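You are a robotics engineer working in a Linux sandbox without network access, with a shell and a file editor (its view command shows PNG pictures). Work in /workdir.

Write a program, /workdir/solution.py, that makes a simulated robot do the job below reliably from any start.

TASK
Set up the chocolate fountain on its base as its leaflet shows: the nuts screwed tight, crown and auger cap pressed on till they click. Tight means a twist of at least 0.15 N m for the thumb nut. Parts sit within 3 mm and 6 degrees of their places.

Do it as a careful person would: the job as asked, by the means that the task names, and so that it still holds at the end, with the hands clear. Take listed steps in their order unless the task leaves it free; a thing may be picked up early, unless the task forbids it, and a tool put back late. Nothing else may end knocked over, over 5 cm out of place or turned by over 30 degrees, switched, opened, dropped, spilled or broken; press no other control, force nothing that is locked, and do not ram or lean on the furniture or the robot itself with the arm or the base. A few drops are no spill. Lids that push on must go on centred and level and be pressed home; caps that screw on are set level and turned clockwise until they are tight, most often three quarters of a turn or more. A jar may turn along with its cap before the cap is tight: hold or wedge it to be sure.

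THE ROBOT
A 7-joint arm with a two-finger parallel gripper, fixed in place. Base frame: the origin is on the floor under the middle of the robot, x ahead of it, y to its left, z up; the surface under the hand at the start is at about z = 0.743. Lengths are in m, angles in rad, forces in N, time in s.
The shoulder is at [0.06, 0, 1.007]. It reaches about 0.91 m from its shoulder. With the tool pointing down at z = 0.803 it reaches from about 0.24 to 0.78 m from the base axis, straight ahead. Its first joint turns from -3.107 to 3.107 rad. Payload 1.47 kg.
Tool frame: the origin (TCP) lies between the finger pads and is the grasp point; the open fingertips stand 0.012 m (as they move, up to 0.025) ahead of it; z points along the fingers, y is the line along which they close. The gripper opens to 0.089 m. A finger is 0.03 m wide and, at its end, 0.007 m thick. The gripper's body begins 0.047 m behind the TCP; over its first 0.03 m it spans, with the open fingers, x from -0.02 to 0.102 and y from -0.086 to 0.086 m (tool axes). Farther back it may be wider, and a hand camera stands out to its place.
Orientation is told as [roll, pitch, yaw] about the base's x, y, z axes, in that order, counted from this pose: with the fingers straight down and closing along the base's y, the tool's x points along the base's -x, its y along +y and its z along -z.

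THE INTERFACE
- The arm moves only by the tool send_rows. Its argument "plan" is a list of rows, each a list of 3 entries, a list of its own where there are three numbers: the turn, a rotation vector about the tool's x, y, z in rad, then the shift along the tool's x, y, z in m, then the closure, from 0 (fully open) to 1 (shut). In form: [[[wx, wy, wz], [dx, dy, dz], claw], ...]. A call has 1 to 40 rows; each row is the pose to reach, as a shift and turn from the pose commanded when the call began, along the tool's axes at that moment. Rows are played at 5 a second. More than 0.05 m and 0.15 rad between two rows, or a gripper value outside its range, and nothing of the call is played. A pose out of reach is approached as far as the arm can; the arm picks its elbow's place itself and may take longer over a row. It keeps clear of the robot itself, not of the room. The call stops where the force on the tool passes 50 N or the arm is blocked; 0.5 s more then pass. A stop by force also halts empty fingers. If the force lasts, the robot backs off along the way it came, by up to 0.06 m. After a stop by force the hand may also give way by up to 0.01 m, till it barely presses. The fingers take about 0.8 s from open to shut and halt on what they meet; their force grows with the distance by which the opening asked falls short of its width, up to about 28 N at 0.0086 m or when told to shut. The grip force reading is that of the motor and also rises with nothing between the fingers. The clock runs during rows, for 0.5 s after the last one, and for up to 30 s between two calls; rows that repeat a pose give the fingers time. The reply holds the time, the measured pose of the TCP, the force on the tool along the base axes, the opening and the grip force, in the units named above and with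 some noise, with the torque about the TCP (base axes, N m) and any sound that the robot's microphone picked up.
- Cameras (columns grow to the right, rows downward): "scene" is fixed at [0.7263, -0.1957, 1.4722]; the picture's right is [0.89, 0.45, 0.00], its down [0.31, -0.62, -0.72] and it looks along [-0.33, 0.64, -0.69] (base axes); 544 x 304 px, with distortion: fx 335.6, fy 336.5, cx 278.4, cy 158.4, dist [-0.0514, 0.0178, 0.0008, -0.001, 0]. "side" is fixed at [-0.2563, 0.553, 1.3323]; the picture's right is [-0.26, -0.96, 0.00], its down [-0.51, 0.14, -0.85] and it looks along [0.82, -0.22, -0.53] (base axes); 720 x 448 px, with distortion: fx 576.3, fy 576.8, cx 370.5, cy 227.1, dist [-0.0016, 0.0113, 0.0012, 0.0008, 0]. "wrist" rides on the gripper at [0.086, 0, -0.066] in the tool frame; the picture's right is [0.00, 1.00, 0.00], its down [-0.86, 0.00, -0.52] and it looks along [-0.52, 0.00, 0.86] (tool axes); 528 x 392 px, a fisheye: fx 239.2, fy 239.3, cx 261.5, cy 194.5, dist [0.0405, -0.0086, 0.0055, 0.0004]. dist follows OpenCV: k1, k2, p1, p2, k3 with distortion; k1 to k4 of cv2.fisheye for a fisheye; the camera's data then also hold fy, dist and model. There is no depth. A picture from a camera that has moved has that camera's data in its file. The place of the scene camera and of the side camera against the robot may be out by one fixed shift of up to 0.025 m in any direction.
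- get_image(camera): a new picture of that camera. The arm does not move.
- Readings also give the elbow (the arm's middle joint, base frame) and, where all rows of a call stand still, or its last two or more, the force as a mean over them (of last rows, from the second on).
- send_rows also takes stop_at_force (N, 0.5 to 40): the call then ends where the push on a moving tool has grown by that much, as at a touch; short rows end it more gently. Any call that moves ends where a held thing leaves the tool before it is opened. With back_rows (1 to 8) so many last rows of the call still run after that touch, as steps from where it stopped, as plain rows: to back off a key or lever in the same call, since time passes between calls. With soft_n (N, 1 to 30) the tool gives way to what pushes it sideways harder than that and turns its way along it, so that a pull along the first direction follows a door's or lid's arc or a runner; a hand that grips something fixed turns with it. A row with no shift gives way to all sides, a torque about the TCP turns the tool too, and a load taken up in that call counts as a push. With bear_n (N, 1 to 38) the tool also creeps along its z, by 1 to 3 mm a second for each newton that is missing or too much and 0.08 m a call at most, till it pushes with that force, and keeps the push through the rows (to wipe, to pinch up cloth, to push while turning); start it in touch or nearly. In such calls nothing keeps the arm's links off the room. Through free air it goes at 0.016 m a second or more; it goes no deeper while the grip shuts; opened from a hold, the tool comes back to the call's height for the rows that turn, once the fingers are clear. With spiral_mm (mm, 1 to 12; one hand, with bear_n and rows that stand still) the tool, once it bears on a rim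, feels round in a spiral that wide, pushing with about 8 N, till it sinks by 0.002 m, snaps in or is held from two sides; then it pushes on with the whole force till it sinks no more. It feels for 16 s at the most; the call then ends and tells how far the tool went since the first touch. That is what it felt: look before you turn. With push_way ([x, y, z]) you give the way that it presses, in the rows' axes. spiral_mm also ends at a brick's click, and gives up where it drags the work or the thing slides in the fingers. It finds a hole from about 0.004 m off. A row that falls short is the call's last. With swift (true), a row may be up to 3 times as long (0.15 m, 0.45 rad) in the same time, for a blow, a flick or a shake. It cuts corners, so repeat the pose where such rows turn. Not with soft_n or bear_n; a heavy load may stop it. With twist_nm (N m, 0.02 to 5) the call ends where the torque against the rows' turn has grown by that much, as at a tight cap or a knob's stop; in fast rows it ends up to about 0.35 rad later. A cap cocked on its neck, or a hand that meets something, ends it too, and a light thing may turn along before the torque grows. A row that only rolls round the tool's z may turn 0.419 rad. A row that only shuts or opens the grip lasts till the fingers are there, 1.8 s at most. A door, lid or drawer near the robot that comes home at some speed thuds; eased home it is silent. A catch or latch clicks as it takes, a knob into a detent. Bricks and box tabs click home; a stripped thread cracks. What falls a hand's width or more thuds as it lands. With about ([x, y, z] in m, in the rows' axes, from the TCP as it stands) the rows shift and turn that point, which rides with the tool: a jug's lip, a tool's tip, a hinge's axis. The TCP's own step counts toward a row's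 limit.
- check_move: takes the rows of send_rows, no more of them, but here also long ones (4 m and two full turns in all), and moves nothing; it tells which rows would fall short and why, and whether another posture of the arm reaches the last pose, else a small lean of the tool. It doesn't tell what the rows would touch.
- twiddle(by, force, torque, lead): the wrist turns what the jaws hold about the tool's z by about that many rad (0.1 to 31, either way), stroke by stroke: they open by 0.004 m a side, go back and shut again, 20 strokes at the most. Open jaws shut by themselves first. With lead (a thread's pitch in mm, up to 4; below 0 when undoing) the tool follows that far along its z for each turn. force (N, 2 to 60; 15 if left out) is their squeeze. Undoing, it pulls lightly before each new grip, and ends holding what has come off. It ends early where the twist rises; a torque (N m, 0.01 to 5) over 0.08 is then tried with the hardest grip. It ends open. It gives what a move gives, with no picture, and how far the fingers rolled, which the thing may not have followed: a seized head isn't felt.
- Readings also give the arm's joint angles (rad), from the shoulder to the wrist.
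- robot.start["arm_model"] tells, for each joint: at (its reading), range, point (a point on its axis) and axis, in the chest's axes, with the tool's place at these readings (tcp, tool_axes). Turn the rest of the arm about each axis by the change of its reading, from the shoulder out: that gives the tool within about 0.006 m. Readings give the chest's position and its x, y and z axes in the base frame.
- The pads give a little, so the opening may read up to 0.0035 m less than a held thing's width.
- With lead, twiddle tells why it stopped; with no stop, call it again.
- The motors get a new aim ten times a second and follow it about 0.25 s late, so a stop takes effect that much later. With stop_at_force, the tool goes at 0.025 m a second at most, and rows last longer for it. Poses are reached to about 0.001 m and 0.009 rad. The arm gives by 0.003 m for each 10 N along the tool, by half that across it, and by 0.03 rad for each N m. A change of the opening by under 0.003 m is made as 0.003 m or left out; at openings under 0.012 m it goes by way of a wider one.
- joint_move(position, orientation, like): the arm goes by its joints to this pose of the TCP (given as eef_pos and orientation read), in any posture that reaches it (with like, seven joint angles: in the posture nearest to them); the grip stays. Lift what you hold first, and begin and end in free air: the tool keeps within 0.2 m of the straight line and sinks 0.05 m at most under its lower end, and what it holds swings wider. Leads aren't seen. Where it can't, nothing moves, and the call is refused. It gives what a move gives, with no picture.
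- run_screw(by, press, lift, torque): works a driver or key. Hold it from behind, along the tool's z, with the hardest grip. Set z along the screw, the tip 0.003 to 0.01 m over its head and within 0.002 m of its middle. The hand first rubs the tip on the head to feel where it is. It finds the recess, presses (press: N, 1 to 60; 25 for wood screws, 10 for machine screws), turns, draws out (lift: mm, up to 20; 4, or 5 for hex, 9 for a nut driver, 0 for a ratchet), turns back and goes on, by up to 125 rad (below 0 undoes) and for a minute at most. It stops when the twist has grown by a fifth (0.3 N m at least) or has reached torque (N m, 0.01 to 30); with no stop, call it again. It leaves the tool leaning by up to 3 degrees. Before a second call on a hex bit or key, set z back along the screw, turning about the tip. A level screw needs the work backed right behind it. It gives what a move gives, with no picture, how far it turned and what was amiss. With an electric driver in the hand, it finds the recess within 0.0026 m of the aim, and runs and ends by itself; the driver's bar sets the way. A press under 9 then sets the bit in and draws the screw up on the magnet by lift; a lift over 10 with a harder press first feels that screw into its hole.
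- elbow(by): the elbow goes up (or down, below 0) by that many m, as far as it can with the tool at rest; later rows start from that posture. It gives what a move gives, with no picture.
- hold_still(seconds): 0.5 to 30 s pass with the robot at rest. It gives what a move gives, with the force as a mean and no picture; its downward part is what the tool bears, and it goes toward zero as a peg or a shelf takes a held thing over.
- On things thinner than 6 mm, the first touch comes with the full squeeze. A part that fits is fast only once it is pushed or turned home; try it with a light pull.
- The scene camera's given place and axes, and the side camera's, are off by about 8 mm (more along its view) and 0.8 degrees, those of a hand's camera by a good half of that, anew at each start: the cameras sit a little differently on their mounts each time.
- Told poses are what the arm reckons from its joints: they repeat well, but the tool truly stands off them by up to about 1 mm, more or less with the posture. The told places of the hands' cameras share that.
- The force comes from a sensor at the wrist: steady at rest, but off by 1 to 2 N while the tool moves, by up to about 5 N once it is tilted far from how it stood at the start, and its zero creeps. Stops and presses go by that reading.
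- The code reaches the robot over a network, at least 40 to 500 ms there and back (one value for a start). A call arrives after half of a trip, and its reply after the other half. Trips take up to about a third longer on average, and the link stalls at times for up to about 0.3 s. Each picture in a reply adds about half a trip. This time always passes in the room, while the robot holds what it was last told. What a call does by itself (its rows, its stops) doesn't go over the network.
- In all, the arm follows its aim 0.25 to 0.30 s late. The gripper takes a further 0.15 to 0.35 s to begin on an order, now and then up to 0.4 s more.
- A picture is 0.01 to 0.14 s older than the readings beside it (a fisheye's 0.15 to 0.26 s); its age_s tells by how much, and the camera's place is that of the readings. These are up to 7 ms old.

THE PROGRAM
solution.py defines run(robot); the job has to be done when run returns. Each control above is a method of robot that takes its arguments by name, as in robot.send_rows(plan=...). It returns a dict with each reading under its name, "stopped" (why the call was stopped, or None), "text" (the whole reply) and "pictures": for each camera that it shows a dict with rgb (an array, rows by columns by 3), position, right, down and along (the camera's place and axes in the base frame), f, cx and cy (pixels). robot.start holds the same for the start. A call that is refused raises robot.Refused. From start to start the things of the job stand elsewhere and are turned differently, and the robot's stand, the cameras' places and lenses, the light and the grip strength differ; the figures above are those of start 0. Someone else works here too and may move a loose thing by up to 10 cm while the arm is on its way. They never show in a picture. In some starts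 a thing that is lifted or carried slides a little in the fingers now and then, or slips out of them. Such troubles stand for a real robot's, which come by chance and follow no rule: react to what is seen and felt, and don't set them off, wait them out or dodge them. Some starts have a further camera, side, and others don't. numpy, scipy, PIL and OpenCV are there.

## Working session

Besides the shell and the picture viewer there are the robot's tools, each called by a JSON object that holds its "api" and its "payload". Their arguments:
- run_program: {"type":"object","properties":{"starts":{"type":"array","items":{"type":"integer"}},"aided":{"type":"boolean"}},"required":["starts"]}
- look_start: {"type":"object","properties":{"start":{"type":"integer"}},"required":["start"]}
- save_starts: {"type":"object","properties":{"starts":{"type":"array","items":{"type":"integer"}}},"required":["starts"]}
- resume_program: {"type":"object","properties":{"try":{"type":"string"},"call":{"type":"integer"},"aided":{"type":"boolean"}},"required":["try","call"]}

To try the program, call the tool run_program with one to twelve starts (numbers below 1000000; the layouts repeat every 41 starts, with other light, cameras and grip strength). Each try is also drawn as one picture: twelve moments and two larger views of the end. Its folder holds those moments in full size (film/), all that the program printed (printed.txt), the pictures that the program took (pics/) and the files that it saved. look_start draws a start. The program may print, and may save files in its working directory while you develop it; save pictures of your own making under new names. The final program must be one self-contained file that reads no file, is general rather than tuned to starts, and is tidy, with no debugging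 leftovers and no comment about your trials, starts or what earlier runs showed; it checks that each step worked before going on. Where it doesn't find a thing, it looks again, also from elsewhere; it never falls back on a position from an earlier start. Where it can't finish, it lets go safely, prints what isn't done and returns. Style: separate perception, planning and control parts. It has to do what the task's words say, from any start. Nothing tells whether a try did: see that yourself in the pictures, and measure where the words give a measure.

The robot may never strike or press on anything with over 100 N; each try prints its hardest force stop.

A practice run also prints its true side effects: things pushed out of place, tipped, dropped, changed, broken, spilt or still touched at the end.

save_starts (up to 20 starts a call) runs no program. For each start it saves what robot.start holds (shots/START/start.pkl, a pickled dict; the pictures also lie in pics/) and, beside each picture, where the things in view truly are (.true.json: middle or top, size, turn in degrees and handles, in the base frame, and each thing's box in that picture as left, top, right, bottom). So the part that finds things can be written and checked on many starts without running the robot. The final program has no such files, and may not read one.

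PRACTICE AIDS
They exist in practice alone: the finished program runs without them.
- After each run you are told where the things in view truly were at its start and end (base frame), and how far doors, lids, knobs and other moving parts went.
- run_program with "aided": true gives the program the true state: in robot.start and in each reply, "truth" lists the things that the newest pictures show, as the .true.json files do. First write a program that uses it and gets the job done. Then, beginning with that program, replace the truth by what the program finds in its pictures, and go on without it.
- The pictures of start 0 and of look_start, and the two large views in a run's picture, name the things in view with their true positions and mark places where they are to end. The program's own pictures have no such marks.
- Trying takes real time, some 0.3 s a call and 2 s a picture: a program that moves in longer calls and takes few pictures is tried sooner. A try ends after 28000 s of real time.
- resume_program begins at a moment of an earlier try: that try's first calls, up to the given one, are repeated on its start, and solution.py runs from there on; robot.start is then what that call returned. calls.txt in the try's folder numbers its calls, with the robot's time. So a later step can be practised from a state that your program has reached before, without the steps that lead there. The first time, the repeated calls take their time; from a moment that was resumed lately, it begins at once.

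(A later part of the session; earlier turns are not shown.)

```bash
cd /workdir; cat dev/src/00_head.py dev/src/10_geometry.py dev/src/20_shapes.py
```

```text
"""Sets up the chocolate fountain on its base, in the order of its leaflet.

The order is: shaft seal, auger, tower, three thumb nuts, crumb screen, the four tiers from
the largest to the smallest, crown, auger cap.

The file has five parts: geometry and shapes, perception, planning, control, and the job.
Lengths are in m unless a table says mm, angles in rad, forces in N.
"""
import itertools

import cv2
import numpy as np
from scipy.ndimage import distance_transform_edt, gaussian_filter1d
from scipy.optimize import least_squares
from scipy.spatial.transform import Rotation
# ======================================================================================
# Geometry
# ======================================================================================

MM = 0.001
DEG = np.pi / 180
UP = np.array([0.0, 0.0, 1.0])
TABLE_Z = 0.743


class Trouble(Exception):
    """A step cannot go on as planned."""


def rotation(vector):
    return Rotation.from_rotvec(vector).as_matrix()


def rotation_vector(matrix):
    return Rotation.from_matrix(matrix).as_rotvec()


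def direction(heading):
    """The level unit vector (or vectors) with that heading."""
    heading = np.asarray(heading, float)
    return np.stack([np.cos(heading), np.sin(heading), 0 * heading], -1)


def heading_of(vector):
    return np.arctan2(vector[..., 1], vector[..., 0])


def wrap(angle, period=2 * np.pi):
    return (angle + period / 2) % period - period / 2


def norm(vectors):
    return np.linalg.norm(vectors, axis=-1)


def unit(vectors):
    return vectors / (norm(vectors)[..., None] + 1e-12)


def level(vector):
    return vector * [1.0, 1.0, 0.0]


def attitude(heading, lean=0.0):
    """Tool axes with the camera toward `heading`; with `lean` the fingers point that way too."""
    return rotation(heading * UP) @ np.diag([1.0, -1.0, -1.0]) @ rotation([0.0, lean, 0.0])


class Pose:
    """A place p and axes R. `a @ b` chains two poses, `a @ points` carries points out of a."""

    def __init__(self, p=(0.0, 0.0, 0.0), R=np.eye(3)):
        self.p = np.array(p, float)
        self.R = np.array(R, float)

    def __matmul__(self, other):
        if isinstance(other, Pose):
            return Pose(self.p + self.R @ other.p, self.R @ other.R)
        return np.asarray(other, float) @ self.R.T + self.p

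    def inverse(self):
        return Pose(-self.p @ self.R, self.R.T)

    def shifted(self, shift):
        return Pose(self.p + shift, self.R)

    def turned(self, vector, centre):
        """This pose after a turn by a rotation vector about a point."""
        turn = rotation(vector)
        return Pose(centre + turn @ (self.p - centre), turn @ self.R)

    def toward(self, goal, share):
        turn = rotation_vector(self.R.T @ goal.R)
        return Pose(self.p + share * (goal.p - self.p), self.R @ rotation(share * turn))

    def gap(self, other):
        """The distance and the angle to another pose."""
        return norm(other.p - self.p), norm(rotation_vector(self.R.T @ other.R))

    @property
    def axis(self):
        return self.R[:, 2]

    @property
    def tilt(self):
        return np.arccos(np.clip(self.R[2, 2], -1, 1))

    @property
    def yaw(self):
        return np.arctan2(self.R[1, 0] - self.R[0, 1], self.R[0, 0] + self.R[1, 1])


def upright(p, yaw=0.0):
    return Pose(p, rotation(yaw * UP))


def line(start, goal, step=0.04, turn=0.12):
    """Poses on the straight way from start (left out) to goal."""
    distance, angle = start.gap(goal)
    count = int(np.ceil(max(distance / step, angle / turn, 1)))
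    return [start.toward(goal, k / count) for k in range(1, count + 1)]


# ======================================================================================
# Shapes of the parts and of the hand
# ======================================================================================


def stroke(corners, spacing=2 * MM):
    """Points and directions along a chain of straight edges."""
    points, tangents = [], []
    for a, b in itertools.pairwise(np.asarray(corners, float)):
        count = max(1, round(norm(b - a) / spacing))
        points.append(a + np.outer((np.arange(count) + 0.5) / count, b - a))
        tangents.append(np.tile(unit(b - a), (count, 1)))
    return np.concatenate(points), np.concatenate(tangents)


def circle(radius, height, centre=np.zeros(3)):
    """Points and directions along a level circle."""
    angles = np.linspace(0, 2 * np.pi, int(np.clip(4.5 * radius / MM, 16, 120)), endpoint=False)
    return centre + radius * direction(angles) + height * UP, direction(angles + np.pi / 2)


def joined(edges):
    return tuple(np.concatenate(column) for column in zip(*edges))


def tube(inner, outer, bottom, top):
    return [(inner, bottom), (outer, bottom), (outer, top), (inner, top)]


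class Turned:
    """A body of revolution. The outline runs outward, up and back in, as (radius, height) in mm."""

    def __init__(self, outline, rings=(), at=(0, 0, 0), sides=True):
        self.outline = MM * np.array(outline, float)
        self.at = MM * np.array(at, float)
        self.rings = [circle(MM * radius, MM * height, self.at) for radius, height in rings]
        self.sides = sides
        self.start = self.outline
        self.run = np.roll(self.outline, -1, 0) - self.outline

    def edges(self, eye):
        """The rings, and the lines where the sides turn away from an eye."""
        eye = eye - self.at
        edges = list(self.rings)
        for (radius, height), (widening, rise) in zip(self.start, self.run):
            if not self.sides or rise < 3 * MM or radius == 0:
                continue
            cosine = (radius + widening / rise * (eye[2] - height)) / (np.hypot(*eye[:2]) + 1e-9)
            if abs(cosine) < 0.95:
                for way in direction(heading_of(eye) + np.arccos(cosine) * np.array([-1, 1])):
                    foot = self.at + radius * way + height * UP
                    edges.append(stroke([foot, foot + widening * way + rise * UP]))
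        return edges

    def hides(self, eye, points):
        """Which points lie behind this body, seen from the eye."""
        eye, rays = eye - self.at, (points - eye)[:, None]
        (radius, height), (widening, rise) = self.start.T, self.run.T
        rise = np.where(rise == 0, 1e-5, rise)
        slope = widening / rise
        at_eye, growth = radius + slope * (eye[2] - height), slope * rays[..., 2]
        a = rays[..., 0] ** 2 + rays[..., 1] ** 2 - growth ** 2
        b = rays[..., 0] * eye[0] + rays[..., 1] * eye[1] - at_eye * growth
        c = eye[0] ** 2 + eye[1] ** 2 - at_eye ** 2
        root = np.sqrt(np.maximum(b * b - a * c, 0))
        hidden = np.zeros(len(points), bool)
        for sign in (-1, 1):
            t = (sign * root - b) / (a + 1e-15)
            share = (eye[2] + t * rays[..., 2] - height) / rise
            hidden |= ((root > 0) & (t > 0) & ((1 - t) * norm(rays) > 1.5 * MM)
                       & (share > 0) & (share < 1)).any(1)
        return hidden


class Flight:
    """The auger's screw blade. Its upper end points along x."""

    RADIUS, PITCH, BOTTOM, TOP = 13 * MM, 16 * MM, 17 * MM, 145 * MM

    def __init__(self):
        self.at = np.zeros(3)
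        self.outline = np.array(tube(0, self.RADIUS, 0, self.TOP))
        angles = -np.arange(0, 2 * np.pi * (self.TOP - self.BOTTOM) / self.PITCH, 0.25)
        rim = self.RADIUS * direction(angles) + np.outer(self.TOP + angles / (2 * np.pi) * self.PITCH, UP)
        self.lines = [stroke(rim, 1), stroke([rim[0], rim[0] - [7 * MM, 0, 0]], 0.5 * MM)]

    def edges(self, eye):
        return self.lines

    def hides(self, eye, points):
        way = unit(eye - points)
        reach = 2 * self.RADIUS / np.maximum(norm(level(way)), 0.2)
        nearest = np.maximum(-(level(points) * way).sum(1) / (norm(level(way)) ** 2 + 1e-6) - reach / 2, 2 * MM)
        path = points[:, None] + (nearest[:, None] + np.outer(reach, np.linspace(0, 1, 16)))[..., None] * way[:, None]
        inside = (norm(level(path)) < self.RADIUS - 0.3 * MM) & (path[..., 2] < self.TOP) & (path[..., 2] > self.BOTTOM)
        sheet = np.floor((path[..., 2] - self.TOP) / self.PITCH - np.unwrap(heading_of(path)) / (2 * np.pi))
        return ((np.diff(sheet) != 0) & inside[:, 1:] & inside[:, :-1]).any(1)


class Shape:
    """A part: turned bodies, further edges and a coloured face, about its upright axis."""

    MARGIN = 60  # mm round the part for which its distance is tabled

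    def __init__(self, name, bodies, lines=(), period=0.0, marks=(), colour=None, skirt=()):
        self.name, self.bodies, self.lines = name, bodies, list(lines)
        self.period = period  # the turn after which it looks the same; 0 if it is round
        self.marks = MM * np.array(marks)  # circles to search for: edges, or of the part's colour
        self.colour = colour
        outlines = [body.outline + [np.hypot(*body.at[:2]), body.at[2]] for body in bodies]
        outlines += [MM * np.array(skirt, float)] if skirt else []
        corners = np.concatenate(outlines)
        self.radius, self.top, self.bottom = *corners.max(0), corners[:, 1].min()
        self._table = self._distances(outlines)

    def _distances(self, outlines):
        size = np.array([self.top - self.bottom, self.radius]) / MM + self.MARGIN
        solid = np.zeros(size.astype(int), np.uint8)
        for outline in outlines:
            cv2.fillPoly(solid, [np.round((outline - [0, self.bottom]) / MM).astype(np.int32)], 1)
        solid = np.maximum.accumulate(solid[::-1])[::-1]
        return MM * (distance_transform_edt(solid == 0) - distance_transform_edt(solid))

    def distance(self, points):
        """How far points are from the part and all that is under it."""
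        rows = np.round((points[..., 2] - self.bottom) / MM).astype(int)
        columns = np.round(np.hypot(points[..., 0], points[..., 1]) / MM).astype(int)
        return self._table[np.clip(rows, 0, len(self._table) - 1),
                           np.minimum(columns, self._table.shape[1] - 1)]

    def edges(self, eye):
        return joined(self.lines + [edge for body in self.bodies for edge in body.edges(eye)])

    def hides(self, eye, points):
        return np.any([body.hides(eye, points) for body in self.bodies], 0)


STUD_CIRCLE = 49.7
STUD_HEADINGS = np.array([0, 120, 240]) * DEG


def base_shape():
    """Its origin is the middle of the bowl's floor; x points to a stud."""
    bowl = Turned([(0, -72), (66, -72), (66, -3), (73, -3), (93.5, 19.5), (90.5, 21.5), (70.8, 0), (0, 0)],
                  [(70.8, 0), (90.5, 21.5), (93.5, 19.5)], sides=False)
    studs = [Turned(tube(0, 2.75, 0, 17.5), [(2.75, 0), (2.75, 17.5)], STUD_CIRCLE * way)
             for way in direction(STUD_HEADINGS)]
    shaft = Turned(tube(0, 5, 0, 10), [(5, 0), (5, 10)])
    square = Turned(tube(0, 4, 10, 22), sides=False)
    return Shape("base", [bowl, shaft, square] + studs, period=120 * DEG, marks=[(70.8, 0), (93.5, 19.5)])


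def auger_shape():
    core = Turned([(0, 0), (9, 0), (9, 16), (5, 16), (5, 146), (3, 146), (3, 161), (2, 162), (0, 162)],
                  [(9, 0), (5, 146), (3, 161)])
    return Shape("auger", [core, Flight()], period=360 * DEG, marks=[(8, 138), (6, 75)], colour="white")


def tower_shape():
    """x points along one of its feet."""
    heights, radii = [12, 50, 78, 106, 134, 157], [26.1, 23.8, 21.6, 19.4, 17.1]
    wall = [(radius, heights[k + end]) for k, radius in enumerate(radii) for end in (0, 1)]
    ledges = [(radius - 0.3, height) for radius, height in wall[1:-1:2]]
    body = Turned([(14.2, 12)] + wall + [(16.2, 158), (14.2, 158)], [wall[0], (16.2, 158), (14.2, 158)] + ledges)
    lines = []
    for heading in STUD_HEADINGS:
        turn = rotation(heading * UP)
        for side in (-1, 1):
            foot = [(38, 8.5 * side, 3.5), (55, 8.5 * side, 3.5), (59, 5 * side, 3.5), (59, 0, 3.5)]
            lines.append(stroke(MM * np.array(foot) @ turn.T, 1.3 * MM))
        lines.append(circle(3.3 * MM, 3.5 * MM, STUD_CIRCLE * MM * turn[:, 0]))
    return Shape("tower", [body], lines, 120 * DEG, marks=[(14.2, 158), (16.5, 158), (19.2, 134)],
                 skirt=[(0, 0), (60, 0), (60, 4), (38, 4), (28, 20), (0, 20)])


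def tier_shape(name, bore, collar, rim):
    """The skirt mirrors what is round it, so only the collar's edges are relied on."""
    skirt = [(rim - 1.5, 0), (rim, 1), ((2 * rim + collar) / 3, 9.5), (collar, 17)]
    rings = [(collar, 17), (collar, 27), (bore, 27), (bore, 15.4)]
    return Shape(name, [Turned(skirt + rings[1:], rings)], marks=rings[1:3])


BASE = base_shape()
SEAL = Shape("shaft seal", [Turned(tube(5.2, 11, 0, 10), [(11, 0), (11, 10), (5.2, 10), (5.2, 0)])],
             marks=[(8, 10)], colour="red")
AUGER = auger_shape()
TOWER = tower_shape()
NUT = Shape("thumb nut", [Turned([(3.1, 0), (7.5, 0), (7.5, 6), (10.6, 6), (10.6, 16), (3.1, 16)],
                                 [(7.5, 0), (10.6, 6), (10.4, 16), (3.1, 16)])],
            marks=[(7, 16)], colour="dark")
SCREEN = Shape("crumb screen", [Turned(tube(66.5, 69.5, 0, 24), tube(66.5, 69.5, 0, 24))],
               marks=[(66.5, 24), (69.5, 24)])
TIERS = [tier_shape("largest tier", 24.3, 27.7, 61), tier_shape("large tier", 22.1, 25.4, 52),
         tier_shape("small tier", 19.9, 23.2, 43), tier_shape("smallest tier", 17.7, 21, 35)]
CROWN = Shape("crown", [Turned([(17.5, 0), (21, 0), (21, 8), (28, 20), (28, 22), (25.2, 22), (17.6, 11), (9.9, 11),
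                                (9.9, 8), (17.5, 8)], [(28, 22), (25.2, 22), (17.6, 11), (9.9, 11)], sides=False)],
              marks=[(28, 22), (9.9, 11)])
CAP = Shape("auger cap", [Turned([(0, 0), (12.9, 0), (12.9, 25.5), (11, 28), (0, 28)], [(12.9, 0), (12.9, 25.5)])],
            marks=[(8, 27)], colour="white")

FULL_OPENING = 0.0888
PAD_HALF_WIDTH = 15 * MM


def tip_reach(width):
    """How far the fingertips stand ahead of the TCP at an opening."""
    swing = 0.035465 - (FULL_OPENING - width) / 2
    return np.sqrt(0.055 ** 2 - swing ** 2) - 0.029939


def hand_boxes(width):
    """The hand as boxes in the tool frame: (lowest corner, highest corner) of each."""
    pad, tip = width / 2 / MM, tip_reach(width) / MM
    knuckle = 57 + 0.66 * pad
    finger = [((-16, pad, tip - 40), (16, pad + 7, tip)),
              ((-9, pad + 7, tip - 40), (9, pad + 14, tip - 10)),
              ((-20, pad, tip - 56), (20, pad + 24, tip - 34)),
              ((-20, max(pad - 22, 0), -60), (20, pad + 32, tip - 48)),
              ((-12, pad, -75), (12, knuckle, -38))]
    other = [((x0, -y1, z0), (x1, -y0, z1)) for (x0, y0, z0), (x1, y1, z1) in finger]
    body = [((-24, -52, -80), (24, 52, -46)), ((-31, -52, -120), (31, 52, -80)),
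            ((-38, -52, -190), (38, 52, -120)), ((-57, -16, -120), (-31, 16, -82))]
    camera = [((78, -14, -101), (112, 14, -66)), ((55, -10, -118), (85, 10, -88)),
              ((31, -10, -130), (58, 10, -105))]
    return MM * np.array(finger + other + body + camera, float)
```

```bash
cd /workdir; cat dev/src/30_views.py dev/src/31_fit.py dev/src/32_search.py dev/src/33_scene.py
```

```text
# ======================================================================================
# Perception
# ======================================================================================

CAMERA_PITCH = np.arcsin(0.51693)
CAMERA_MOUNT = Pose([0.0864, 0.0, -0.0669],
                    [[0, -np.cos(CAMERA_PITCH), -np.sin(CAMERA_PITCH)],
                     [1, 0, 0],
                     [0, -np.sin(CAMERA_PITCH), np.cos(CAMERA_PITCH)]])
MAT_SIZE = np.array([0.59, 0.38])


def nudged(pose, change):
    """A pose after a small shift and turn, six numbers along its own axes."""
    return pose @ Pose(change[:3], rotation(change[3:6]))


def sample(image, pixels, how=cv2.INTER_LINEAR):
    """The image's values at pixel places given in an array of any shape."""
    flat = pixels.reshape(-1, 2).astype(np.float32)
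    grid = np.resize(flat, (len(flat) // 1024 + 1, 1024, 2))
    values = cv2.remap(image, grid[..., 0], grid[..., 1], how)
    return values.reshape(1024 * len(grid), -1)[:len(flat)].reshape(pixels.shape[:-1] + image.shape[2:])


class Picture:
    """A picture with its camera's lens and place."""

    def __init__(self, data):
        self.rgb = np.ascontiguousarray(data["rgb"])
        self.focus = np.array([data["f"], data.get("fy", data["f"])])
        self.centre = np.array([data["cx"], data["cy"]])
        self.fisheye = data.get("model") == "fisheye"
        bend = np.array(data.get("dist", np.zeros(4)), float)
        self.bend = bend[:4] if self.fisheye else np.r_[bend[:2], 0, 0]
        self.camera = Pose(data["position"], np.c_[data["right"], data["down"], data["along"]])

    def pixels(self, points, camera=None):
        camera = camera or self.camera
        q = (points - camera.p) @ camera.R
        off_axis = np.hypot(q[..., 0], q[..., 1]) + 1e-12
        if self.fisheye:
            t = np.arctan2(off_axis, q[..., 2])
        else:
            t = np.minimum(off_axis / np.maximum(q[..., 2], 1e-6), 3.0)
        t2, k = t * t, self.bend
        bent = t * (1 + t2 * (k[0] + t2 * (k[1] + t2 * (k[2] + t2 * k[3]))))
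        return q[..., :2] * (bent / off_axis)[..., None] * self.focus + self.centre


def is_blue(colours):
    red, green, blue = np.moveaxis(colours + 1.0, -1, 0)
    return (blue > 1.2 * red) & (green > 1.12 * red) & (blue < 1.5 * green) & (blue > 30)


def find_mat(pictures):
    """The pose of the blue mat, x along its length: the rectangle that covers most blue."""
    cell, half = 0.005, 240
    steps = cell * np.arange(-half, half + 1)
    x, y = np.meshgrid(steps, steps)
    ground = np.stack([x, y, np.full_like(x, TABLE_Z)], -1)
    votes = np.zeros(x.shape, np.float32)
    for picture in pictures:
        smooth = cv2.GaussianBlur(picture.rgb, (0, 0), 1)
        votes += is_blue(sample(smooth, picture.pixels(ground)))
    votes = np.minimum(votes, 2) ** 2
    box = tuple(int(size) for size in MAT_SIZE / cell // 2 * 2 + 1)
    best = (0.0, None)
    for degrees in range(180):
        turn = cv2.getRotationMatrix2D((half, half), degrees, 1)
        cover = cv2.blur(cv2.warpAffine(votes, turn, votes.shape), box)
        row, column = np.unravel_index(cover.argmax(), cover.shape)
        if cover[row, column] > best[0]:
            axes = upright([0, 0, TABLE_Z], degrees * DEG)
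            best = (cover[row, column], axes @ Pose([steps[column], steps[row], 0]))
    if best[0] < 0.3:
        raise Trouble("the mat with the parts is not in sight")
    return best[1]


class Thing:
    """A part in the room."""

    def __init__(self, shape, pose):
        self.shape, self.pose = shape, pose

    def hides(self, eye, points):
        inverse = self.pose.inverse()
        return self.shape.hides(inverse @ eye, inverse @ points)

    def edges(self, eye):
        points, tangents = self.shape.edges(self.pose.inverse() @ eye)
        return self.pose @ points, tangents @ self.pose.R.T


class View(Picture):
    """A picture of the hand's camera, with the hand's pose and opening."""

    GAMMA = 1.5
    STEP = 0.25  # pixels between the samples across an edge

    def __init__(self, data, tool, width, mount):
        super().__init__(data)
        self.tool, self.width = tool, width
        self.camera = tool @ mount
        self.light = (self.rgb.astype(np.float32) / 255) ** self.GAMMA

    def framed(self, pixels, border=5):
        size = np.array(self.rgb.shape[1::-1])
        return ((pixels > border) & (pixels < size - border)).all(-1) & (norm(pixels - self.centre) < 255)

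    def behind_hand(self, points, margin=1 * MM):
        inverse = self.tool.inverse()
        eye = inverse @ self.camera.p
        rays = (inverse @ points - eye)[:, None, None] + 1e-12
        boxes = hand_boxes(self.width)[:-3] + margin * np.array([[-1], [1]])
        crossings = (boxes - eye) / rays
        entry, leave = crossings.min(2).max(2), crossings.max(2).min(2)
        return ((entry < leave) & (entry < 1) & (leave > 0)).any(1)

    def sees(self, points, things):
        seen = self.framed(self.pixels(points)) & ~self.behind_hand(points)
        eye = self.camera.p
        for thing in things:
            shape = thing.shape
            middle = thing.pose @ ((shape.top + shape.bottom) / 2 * UP)
            size = np.hypot(shape.radius, (shape.top - shape.bottom) / 2)
            near = np.flatnonzero(seen & (norm(np.cross(unit(points - eye), middle - eye)) < size))
            if len(near):
                seen[near] = ~thing.hides(eye, points[near])
        return seen

    def edge_strength(self, pixels, normals, reach, brightening=False):
        """Along each normal: how strong an edge lies at each offset, from 0 to 1."""
        offsets = np.arange(-reach, reach + self.STEP / 2, self.STEP)
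        across = pixels[:, None] + offsets[:, None] * normals[:, None]
        along = 1.2 * np.c_[-normals[:, 1], normals[:, 0]][:, None]
        left, middle, right = (sample(self.light, across + side * along, cv2.INTER_CUBIC) for side in (-1, 0, 1))
        mean, blur = (left + middle + right) / 3, 0.6 / self.STEP
        slopes = gaussian_filter1d(mean, blur, axis=1, order=1) / self.STEP
        slope = slopes.sum(2) / np.sqrt(3) if brightening else norm(slopes)
        skew = norm(gaussian_filter1d(right - left, blur, axis=1)) / 2.4
        grey_levels = (slope - 0.7 * skew) * 100 / np.cbrt(np.abs(mean).mean(2) + 0.003)
        peaks = np.zeros(slope.shape, bool)
        peaks[:, 2:-2] = (slope[:, 2:-2] > slope[:, 1:-3]) & (slope[:, 2:-2] >= slope[:, 3:-1])
        return np.where(peaks, np.tanh(np.clip(grey_levels - 1, 0, None) / 6), 0)


class Trace:
    """Edges of a model in a view. `locate(x, points)` gives their pixels for the unknowns x."""

    def __init__(self, view, locate, points, tangents, brighter=None, weight=1.0):
        self.view, self.locate, self.points, self.tangents = view, locate, points, tangents
        self.brighter = brighter  # where given, the way in which the picture gets brighter
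        self.weight = weight

    def linearised(self, x, spread):
        """The pixels, their normals, and how far they move along those for each unknown."""
        pixels = self.locate(x, self.points)
        tangents = unit(self.locate(x, self.points + 1e-4 * self.tangents) - pixels)
        normals = np.c_[tangents[:, 1], -tangents[:, 0]]
        if self.brighter is not None:
            way = self.locate(x, self.points + 1e-4 * self.brighter) - pixels
            normals *= np.sign((way * normals).sum(1))[:, None]
        moves = [((self.locate(x + 0.01 * step, self.points) - pixels) * normals).sum(1) / 0.01
                 for step in np.diag(spread)]
        return pixels, normals, np.transpose(moves)


def align(traces_at, spread, rounds=3, tries=3000, start=None):
    """The unknowns that put a model's edges on the pictures' edges, and the share that then fit.

    The unknowns are expected within `spread` of zero. Many guesses are scored against edges
    looked up along the model's normals; the best are drawn to the nearest edges.
    """
    spread = np.array(spread, float) + 1e-9
    x = np.zeros(len(spread)) if start is None else np.array(start, float)
    random = np.random.default_rng(0)
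    share = 0.0
    for scale in 0.35 ** np.arange(rounds):
        traces = [trace for trace in traces_at(x) if len(trace.points)]
        if sum(len(trace.points) for trace in traces) < 12:
            return x, 0.0
        linear = [trace.linearised(x, spread) for trace in traces]
        moves = np.concatenate([part[2] for part in linear]).astype(np.float32)
        reach = int(np.clip(2.2 * scale * np.percentile(norm(moves), 90) + 3, 4, 30))
        strength = np.concatenate([trace.view.edge_strength(pixels, normals, reach, trace.brighter is not None)
                                   for trace, (pixels, normals, _) in zip(traces, linear)])
        weights = np.concatenate([np.full(len(trace.points), trace.weight) for trace in traces])
        guesses = scale * random.standard_normal((int(tries * scale) + 1, len(x))).astype(np.float32)
        guesses[0] = 0
        step, share = _best_step(strength * weights[:, None], moves, guesses, x / spread)
        x = x + step * spread
        share /= weights.sum()
    return x, share


def _best_step(strength, moves, guesses, offset):
    count, length = strength.shape
    places = View.STEP * (np.arange(length) - length // 2)
    evidence = 0.3  # neighbouring points of an edge do not count as independent

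    def look_up(table, steps, points=np.arange(count)):
        columns = np.rint(steps @ moves[points].T / View.STEP).astype(int) + length // 2
        return table[points, np.clip(columns, 0, length - 1)]

    def merit(gain, steps, points=np.arange(count)):
        fitting = look_up(np.minimum(gain, strength.max()), steps, points).mean(1) * count
        return evidence * fitting - 0.5 * ((steps + offset) ** 2).sum(1), fitting

    steps = guesses
    for blur, kept in ((1.4, 24), (0.9, 8), (0.6, 3)):
        kernel = np.exp(-0.5 * ((places[:, None] - places) / blur) ** 2)
        gain = strength @ kernel
        target = (strength * places) @ kernel / (gain + 1e-9)
        some = np.arange(0, count, 1 + count // 500)
        steps = steps[np.argsort(-merit(gain, steps, some)[0])[:kept]]
        for _ in range(8):
            pull = evidence / blur ** 2 * look_up(np.minimum(gain, strength.max()), steps)
            normal = (pull[:, None] * moves.T) @ moves + np.eye(len(offset))
            steps = np.linalg.solve(normal, ((pull * look_up(target, steps)) @ moves - offset)[..., None])[..., 0]
    merits, fitting = merit(gain, steps)
    return steps[merits.argmax()], fitting[merits.argmax()]


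def fit(things, views, others, spread, frame=None, **options):
    """Moves things as one onto their edges in the views; gives the share of edges that fit.

    `spread` is how far they may shift along and turn about the axes of `frame`.
    """
    frame = frame or Pose(things[0].pose.p)
    carried = [frame.inverse() @ thing.pose for thing in things]

    def place(x):
        for thing, pose in zip(things, carried):
            thing.pose = nudged(frame, x) @ pose

    def traces_at(x):
        place(x)
        inverse = nudged(frame, x).inverse()
        for view in views:
            points, tangents = joined([thing.edges(view.camera.p) for thing in things])
            seen = view.sees(points, things + others)
            yield Trace(view, lambda x, points, view=view: view.pixels(nudged(frame, x) @ points),
                        inverse @ points[seen], tangents[seen] @ inverse.R.T)

    x, share = align(traces_at, spread, **options)
    place(x)
    return share


def finger_edges(width):
    """Edges of the dark fingers against the room: points, directions, and the way outward."""
    pad, tip = width / 2 / MM + 0.05, tip_reach(width) / MM
    edges = []
    for side in (-1, 1):
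        lines = [((16.23, pad + 6.79, tip - 4), (16.23, pad + 6.79, tip - 12), (1, 1, 0)),
                 ((15, pad + 3.2, tip - 1.7), (15, pad + 5.5, tip - 1.7), (1, 0, 1))]
        if width > 0.03:
            lines += [((-10, pad, tip - 1.62), (10, pad, tip - 1.62), (0, -1, 1)),
                      ((-14.66, pad, tip - 6), (-14.66, pad, tip - 34), (-1, -1, 0))]
        for a, b, outward in lines:
            points, tangents = stroke(MM * np.array([a, b]) * [1, side, 1], 0.9 * MM)
            edges.append((points, tangents, np.tile(np.multiply(outward, [1, side, 1]), (len(points), 1))))
    return joined(edges)


def calibrate(views, mount, spread, things=(), others=()):
    """The camera's true place on the hand: from the fingers, and from things seen from many sides."""
    poses = [thing.pose for thing in things]
    palm = stroke(MM * np.array([(20.83, -16, -46.06), (20.83, 16, -46.06)]))

    def traces_at(x):
        for view in views:
            def on_hand(x, points, view=view):
                return view.pixels(points, nudged(mount, x))

            view.camera = view.tool @ nudged(mount, x)
            yield Trace(view, on_hand, *finger_edges(view.width), weight=2 / len(views))
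            yield Trace(view, on_hand, *palm, weight=2 / len(views))
        for k, (thing, pose) in enumerate(zip(things, poses)):
            thing.pose = pose.shifted(x[6 + 3 * k:9 + 3 * k])
            for view in views:
                def in_room(x, points, view=view, k=k):
                    return view.pixels(points + x[6 + 3 * k:9 + 3 * k], view.tool @ nudged(mount, x))

                points, tangents = thing.edges(view.camera.p)
                seen = view.sees(points, list(things) + list(others))
                yield Trace(view, in_room, points[seen] - x[6 + 3 * k:9 + 3 * k], tangents[seen])

    x, share = align(traces_at, list(spread) + [1.5 * MM, 1.5 * MM, 0.7 * MM] * len(things),
                     tries=300 if things else 20000)
    for view in views:
        view.camera = view.tool @ nudged(mount, x)
    for k, (thing, pose) in enumerate(zip(things, poses)):
        thing.pose = pose.shifted(x[6 + 3 * k:9 + 3 * k])
    return nudged(mount, x), share


def has_colour(colour, relative):
    """Which colours, told as multiples of the mat's, are a part's red, dark or white."""
    red, green, blue = np.moveaxis(relative, -1, 0)
    if colour == "red":
        return (red > 2.3 * green) & (green > 0.15) & (green < 1.2) & (red > 0.9)
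    grey = (red > 1.12 * green) & (red < 1.7 * green) & (blue > 0.72 * green)
    return grey & ((green < 0.9) if colour == "dark" else (green > 1.2))


def colour_of_mat(mat, views):
    spots = mat @ np.array([(x, y, 0) for x in np.linspace(-0.25, 0.25, 30) for y in np.linspace(-0.16, 0.16, 20)])
    colours = np.concatenate([sample(view.rgb, view.pixels(spots[view.sees(spots, [])])) for view in views])
    return np.median(colours[is_blue(colours)], 0)


class TopView:
    """Views laid onto level planes. What truly lies in a plane is at one place in all of them."""

    CELL = 1.25 * MM

    def __init__(self, views, frame, size, mat_colour):
        x, y = np.meshgrid(*(np.arange(-length / 2, length / 2, self.CELL) for length in size))
        self.ground = frame @ np.stack([x, y, 0 * x], -1)
        self.views, self.mat_colour = views, mat_colour
        self.layers = {}

    def _layer(self, height):
        if height not in self.layers:
            plane = self.ground + height * UP
            self.layers[height] = []
            for view in self.views:
                coarse = plane[::6, ::6]
                seen = view.sees(coarse.reshape(-1, 3), []).reshape(coarse.shape[:2])
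                sight = view.camera.p - coarse
                weight = seen * np.clip(sight[..., 2], 0, None) ** 2 / np.maximum(norm(sight), 0.2) ** 4
                weight = cv2.resize(weight.astype(np.float32), plane.shape[1::-1])
                self.layers[height].append((sample(view.rgb, view.pixels(plane)), weight))
        return self.layers[height]

    def _blend(self, height, measure):
        layer = self._layer(height)
        return sum(measure(image) * weight for image, weight in layer) / (sum(weight for _, weight in layer) + 1)

    @staticmethod
    def _edge_ways(image):
        """Edge directions as complex numbers of twice the angle, so that opposite ways agree."""
        image = image.astype(np.float32)
        gradient = cv2.Sobel(image, -1, 1, 0) + 1j * cv2.Sobel(image, -1, 0, 1)
        doubled = (gradient ** 2).mean(2)
        return doubled / (np.abs(doubled) + 40 ** 2)

    def _ring_score(self, radius, height):
        reach = int(radius / self.CELL) + 4
        offsets = np.arange(-reach, reach + 1) + 1j * np.arange(-reach, reach + 1)[:, None]
        band = np.exp(-(np.abs(offsets) - radius / self.CELL) ** 2)
        kernel = band * np.exp(2j * np.angle(offsets)) / band.sum()
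        ways = self._blend(height, self._edge_ways)
        return sum(cv2.filter2D(part(ways).astype(np.float32), -1, part(kernel), borderType=cv2.BORDER_CONSTANT)
                   for part in (np.real, np.imag))

    def _spot_score(self, colour, radius, height):
        share = self._blend(height, lambda image: has_colour(colour, image / self.mat_colour)).astype(np.float32)
        inner, outer = (cv2.GaussianBlur(share, (0, 0), scale * radius / self.CELL) for scale in (0.7, 2.5))
        return inner - outer

    def candidates(self, shape, taken, count):
        """The likeliest places of a part, away from the things already found."""
        heights = shape.marks[:, 1] - shape.bottom
        score = np.mean([self._spot_score(shape.colour, radius, height) if shape.colour
                         else self._ring_score(radius, height)
                         for radius, height in zip(shape.marks[:, 0], heights)], 0)
        for thing in taken:
            score[norm(level(self.ground - thing.pose.p)) < footprint(thing.shape) + 0.5 * footprint(shape)] = -1
        for _ in range(count):
            place = self.ground.reshape(-1, 3)[score.argmax()]
            if score.max() < 0.08:
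                return
            yield place - shape.bottom * UP, score.max()
            score[norm(self.ground - place) < 12 * MM] = -1


def footprint(shape):
    """The radius within which no other part can stand."""
    return {BASE: 0.066, TOWER: 0.026}.get(shape, 0.9 * shape.radius)


def colour_share(thing, views, others, mat_colour):
    """How much of a part's marked face shows its colour."""
    points = thing.pose @ np.concatenate([circle(*mark)[0] for mark in thing.shape.marks])
    hits = [has_colour(thing.shape.colour, sample(view.rgb, view.pixels(points[view.sees(points, others)])) / mat_colour)
            for view in views]
    return np.concatenate(hits + [[False]]).mean()


def fit_among(thing, poses, views, others, spread):
    """Fits a thing from each of several first guesses, and keeps the best."""
    middle = (thing.shape.top + thing.shape.bottom) / 2 * UP
    results = []
    for pose in poses:
        thing.pose = pose
        share = fit([thing], views, others, spread, Pose(pose @ middle), rounds=1, tries=300) if len(poses) > 1 else 1
        results.append((share, thing.pose))
    thing.pose = max(results, key=lambda result: result[0])[1]
    return fit([thing], views, others, spread, Pose(thing.pose @ middle))


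def nearest_views(views, point, count=4):
    seeing = [view for view in views if view.sees(point[None], [])[0]]
    return sorted(seeing, key=lambda view: norm(view.camera.p - point))[:count]


def settle(thing, views, others):
    """Fits a part that stands on the table, starting from its rough place."""
    shape = thing.shape
    lean = 8 * DEG if shape in (SEAL, NUT) else 3 * DEG if shape is CAP else 0 if shape in (BASE, AUGER) else 1 * DEG
    lift = 0.5 * MM if shape in (BASE, AUGER) else 1.2 * MM
    share = fit_among(thing, [thing.pose], views, others, [2.5 * MM, 2.5 * MM, lift, lean, lean, 0])
    if shape.period and share > 0.2:
        step = 4 * MM / shape.radius if shape is AUGER else 6 * DEG
        turns = [thing.pose @ upright([0, 0, 0], yaw) for yaw in np.arange(0, shape.period, step)]
        fit_among(thing, turns, views, others, [0.3 * MM, 0.3 * MM, 0, 0, 0, step / 2])
        share = fit_among(thing, [thing.pose], views, others, [1 * MM, 1 * MM, lift, lean, lean, step / 3])
    return share


def detect(wanted, views, top_view, known):
    """Finds the wanted shapes (a list, with repeats) among the known things. Best fits go first."""
    found = []
    for group in ([BASE], [TOWER], [SCREEN], TIERS + [CROWN], [AUGER], [CAP, SEAL, NUT]):
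        options = []
        for shape in (shape for shape in group if shape in wanted):
            for place, _ in top_view.candidates(shape, known + found, 3 + len(group) // 2 + wanted.count(shape)):
                thing = Thing(shape, Pose(place))
                near = nearest_views(views, place + shape.top * UP)
                share = settle(thing, near, known + found)
                if shape.colour:
                    share *= min(1, colour_share(thing, near, known + found, top_view.mat_colour) / 0.6)
                options.append((share, thing))
        for share, thing in sorted(options, key=lambda option: -option[0]):
            free = all(norm(level(thing.pose.p - other.pose.p)) > 0.8 * (footprint(thing.shape) + footprint(other.shape))
                       for other in found)
            if share > 0.3 and free and sum(other.shape is thing.shape for other in found) < wanted.count(thing.shape):
                thing.share = share
                found.append(thing)
    return found


class Scene:
    """What is known of the table: the mat, the loose parts, and the fountain as far as it is built."""

    def __init__(self, mat):
        self.mat = mat  # its y axis points away from the robot
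        self.mat_colour = None
        self.loose = []
        self.built = []

    @property
    def things(self):
        return self.built + self.loose

    @property
    def base(self):
        return self.built[0]

    def others(self, *things):
        return [thing for thing in self.things if thing not in things]

    def distance(self, points, ignore=()):
        """How far points are from the table and the parts, up to about 6 cm."""
        distance = np.minimum(points[..., 2] - TABLE_Z, 0.06)
        for thing in self.others(*ignore):
            offsets = points - thing.pose.p
            reach = thing.shape.radius + 0.05 + thing.shape.top * np.sin(thing.pose.tilt)
            near = (np.abs(offsets[..., 0]) < reach) & (np.abs(offsets[..., 1]) < reach)
            distance[near] = np.minimum(distance[near], thing.shape.distance(offsets[near] @ thing.pose.R))
        return distance

    def surroundings(self, points):
        """How far points are from where other things may stand: beside the mat and behind it."""
        x, y, z = np.moveaxis(self.mat.inverse() @ points, -1, 0)
        beside = np.clip(1.5 * (np.abs(x) - MAT_SIZE[0] / 2 - 0.03), 0, 0.11)
        behind = np.clip(1.8 * (y - MAT_SIZE[1] / 2 - 0.04), 0, 0.28)
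        height = np.maximum(beside, behind)
        return np.where(height > 0, 0.55 * (z - height), 0.06)
```

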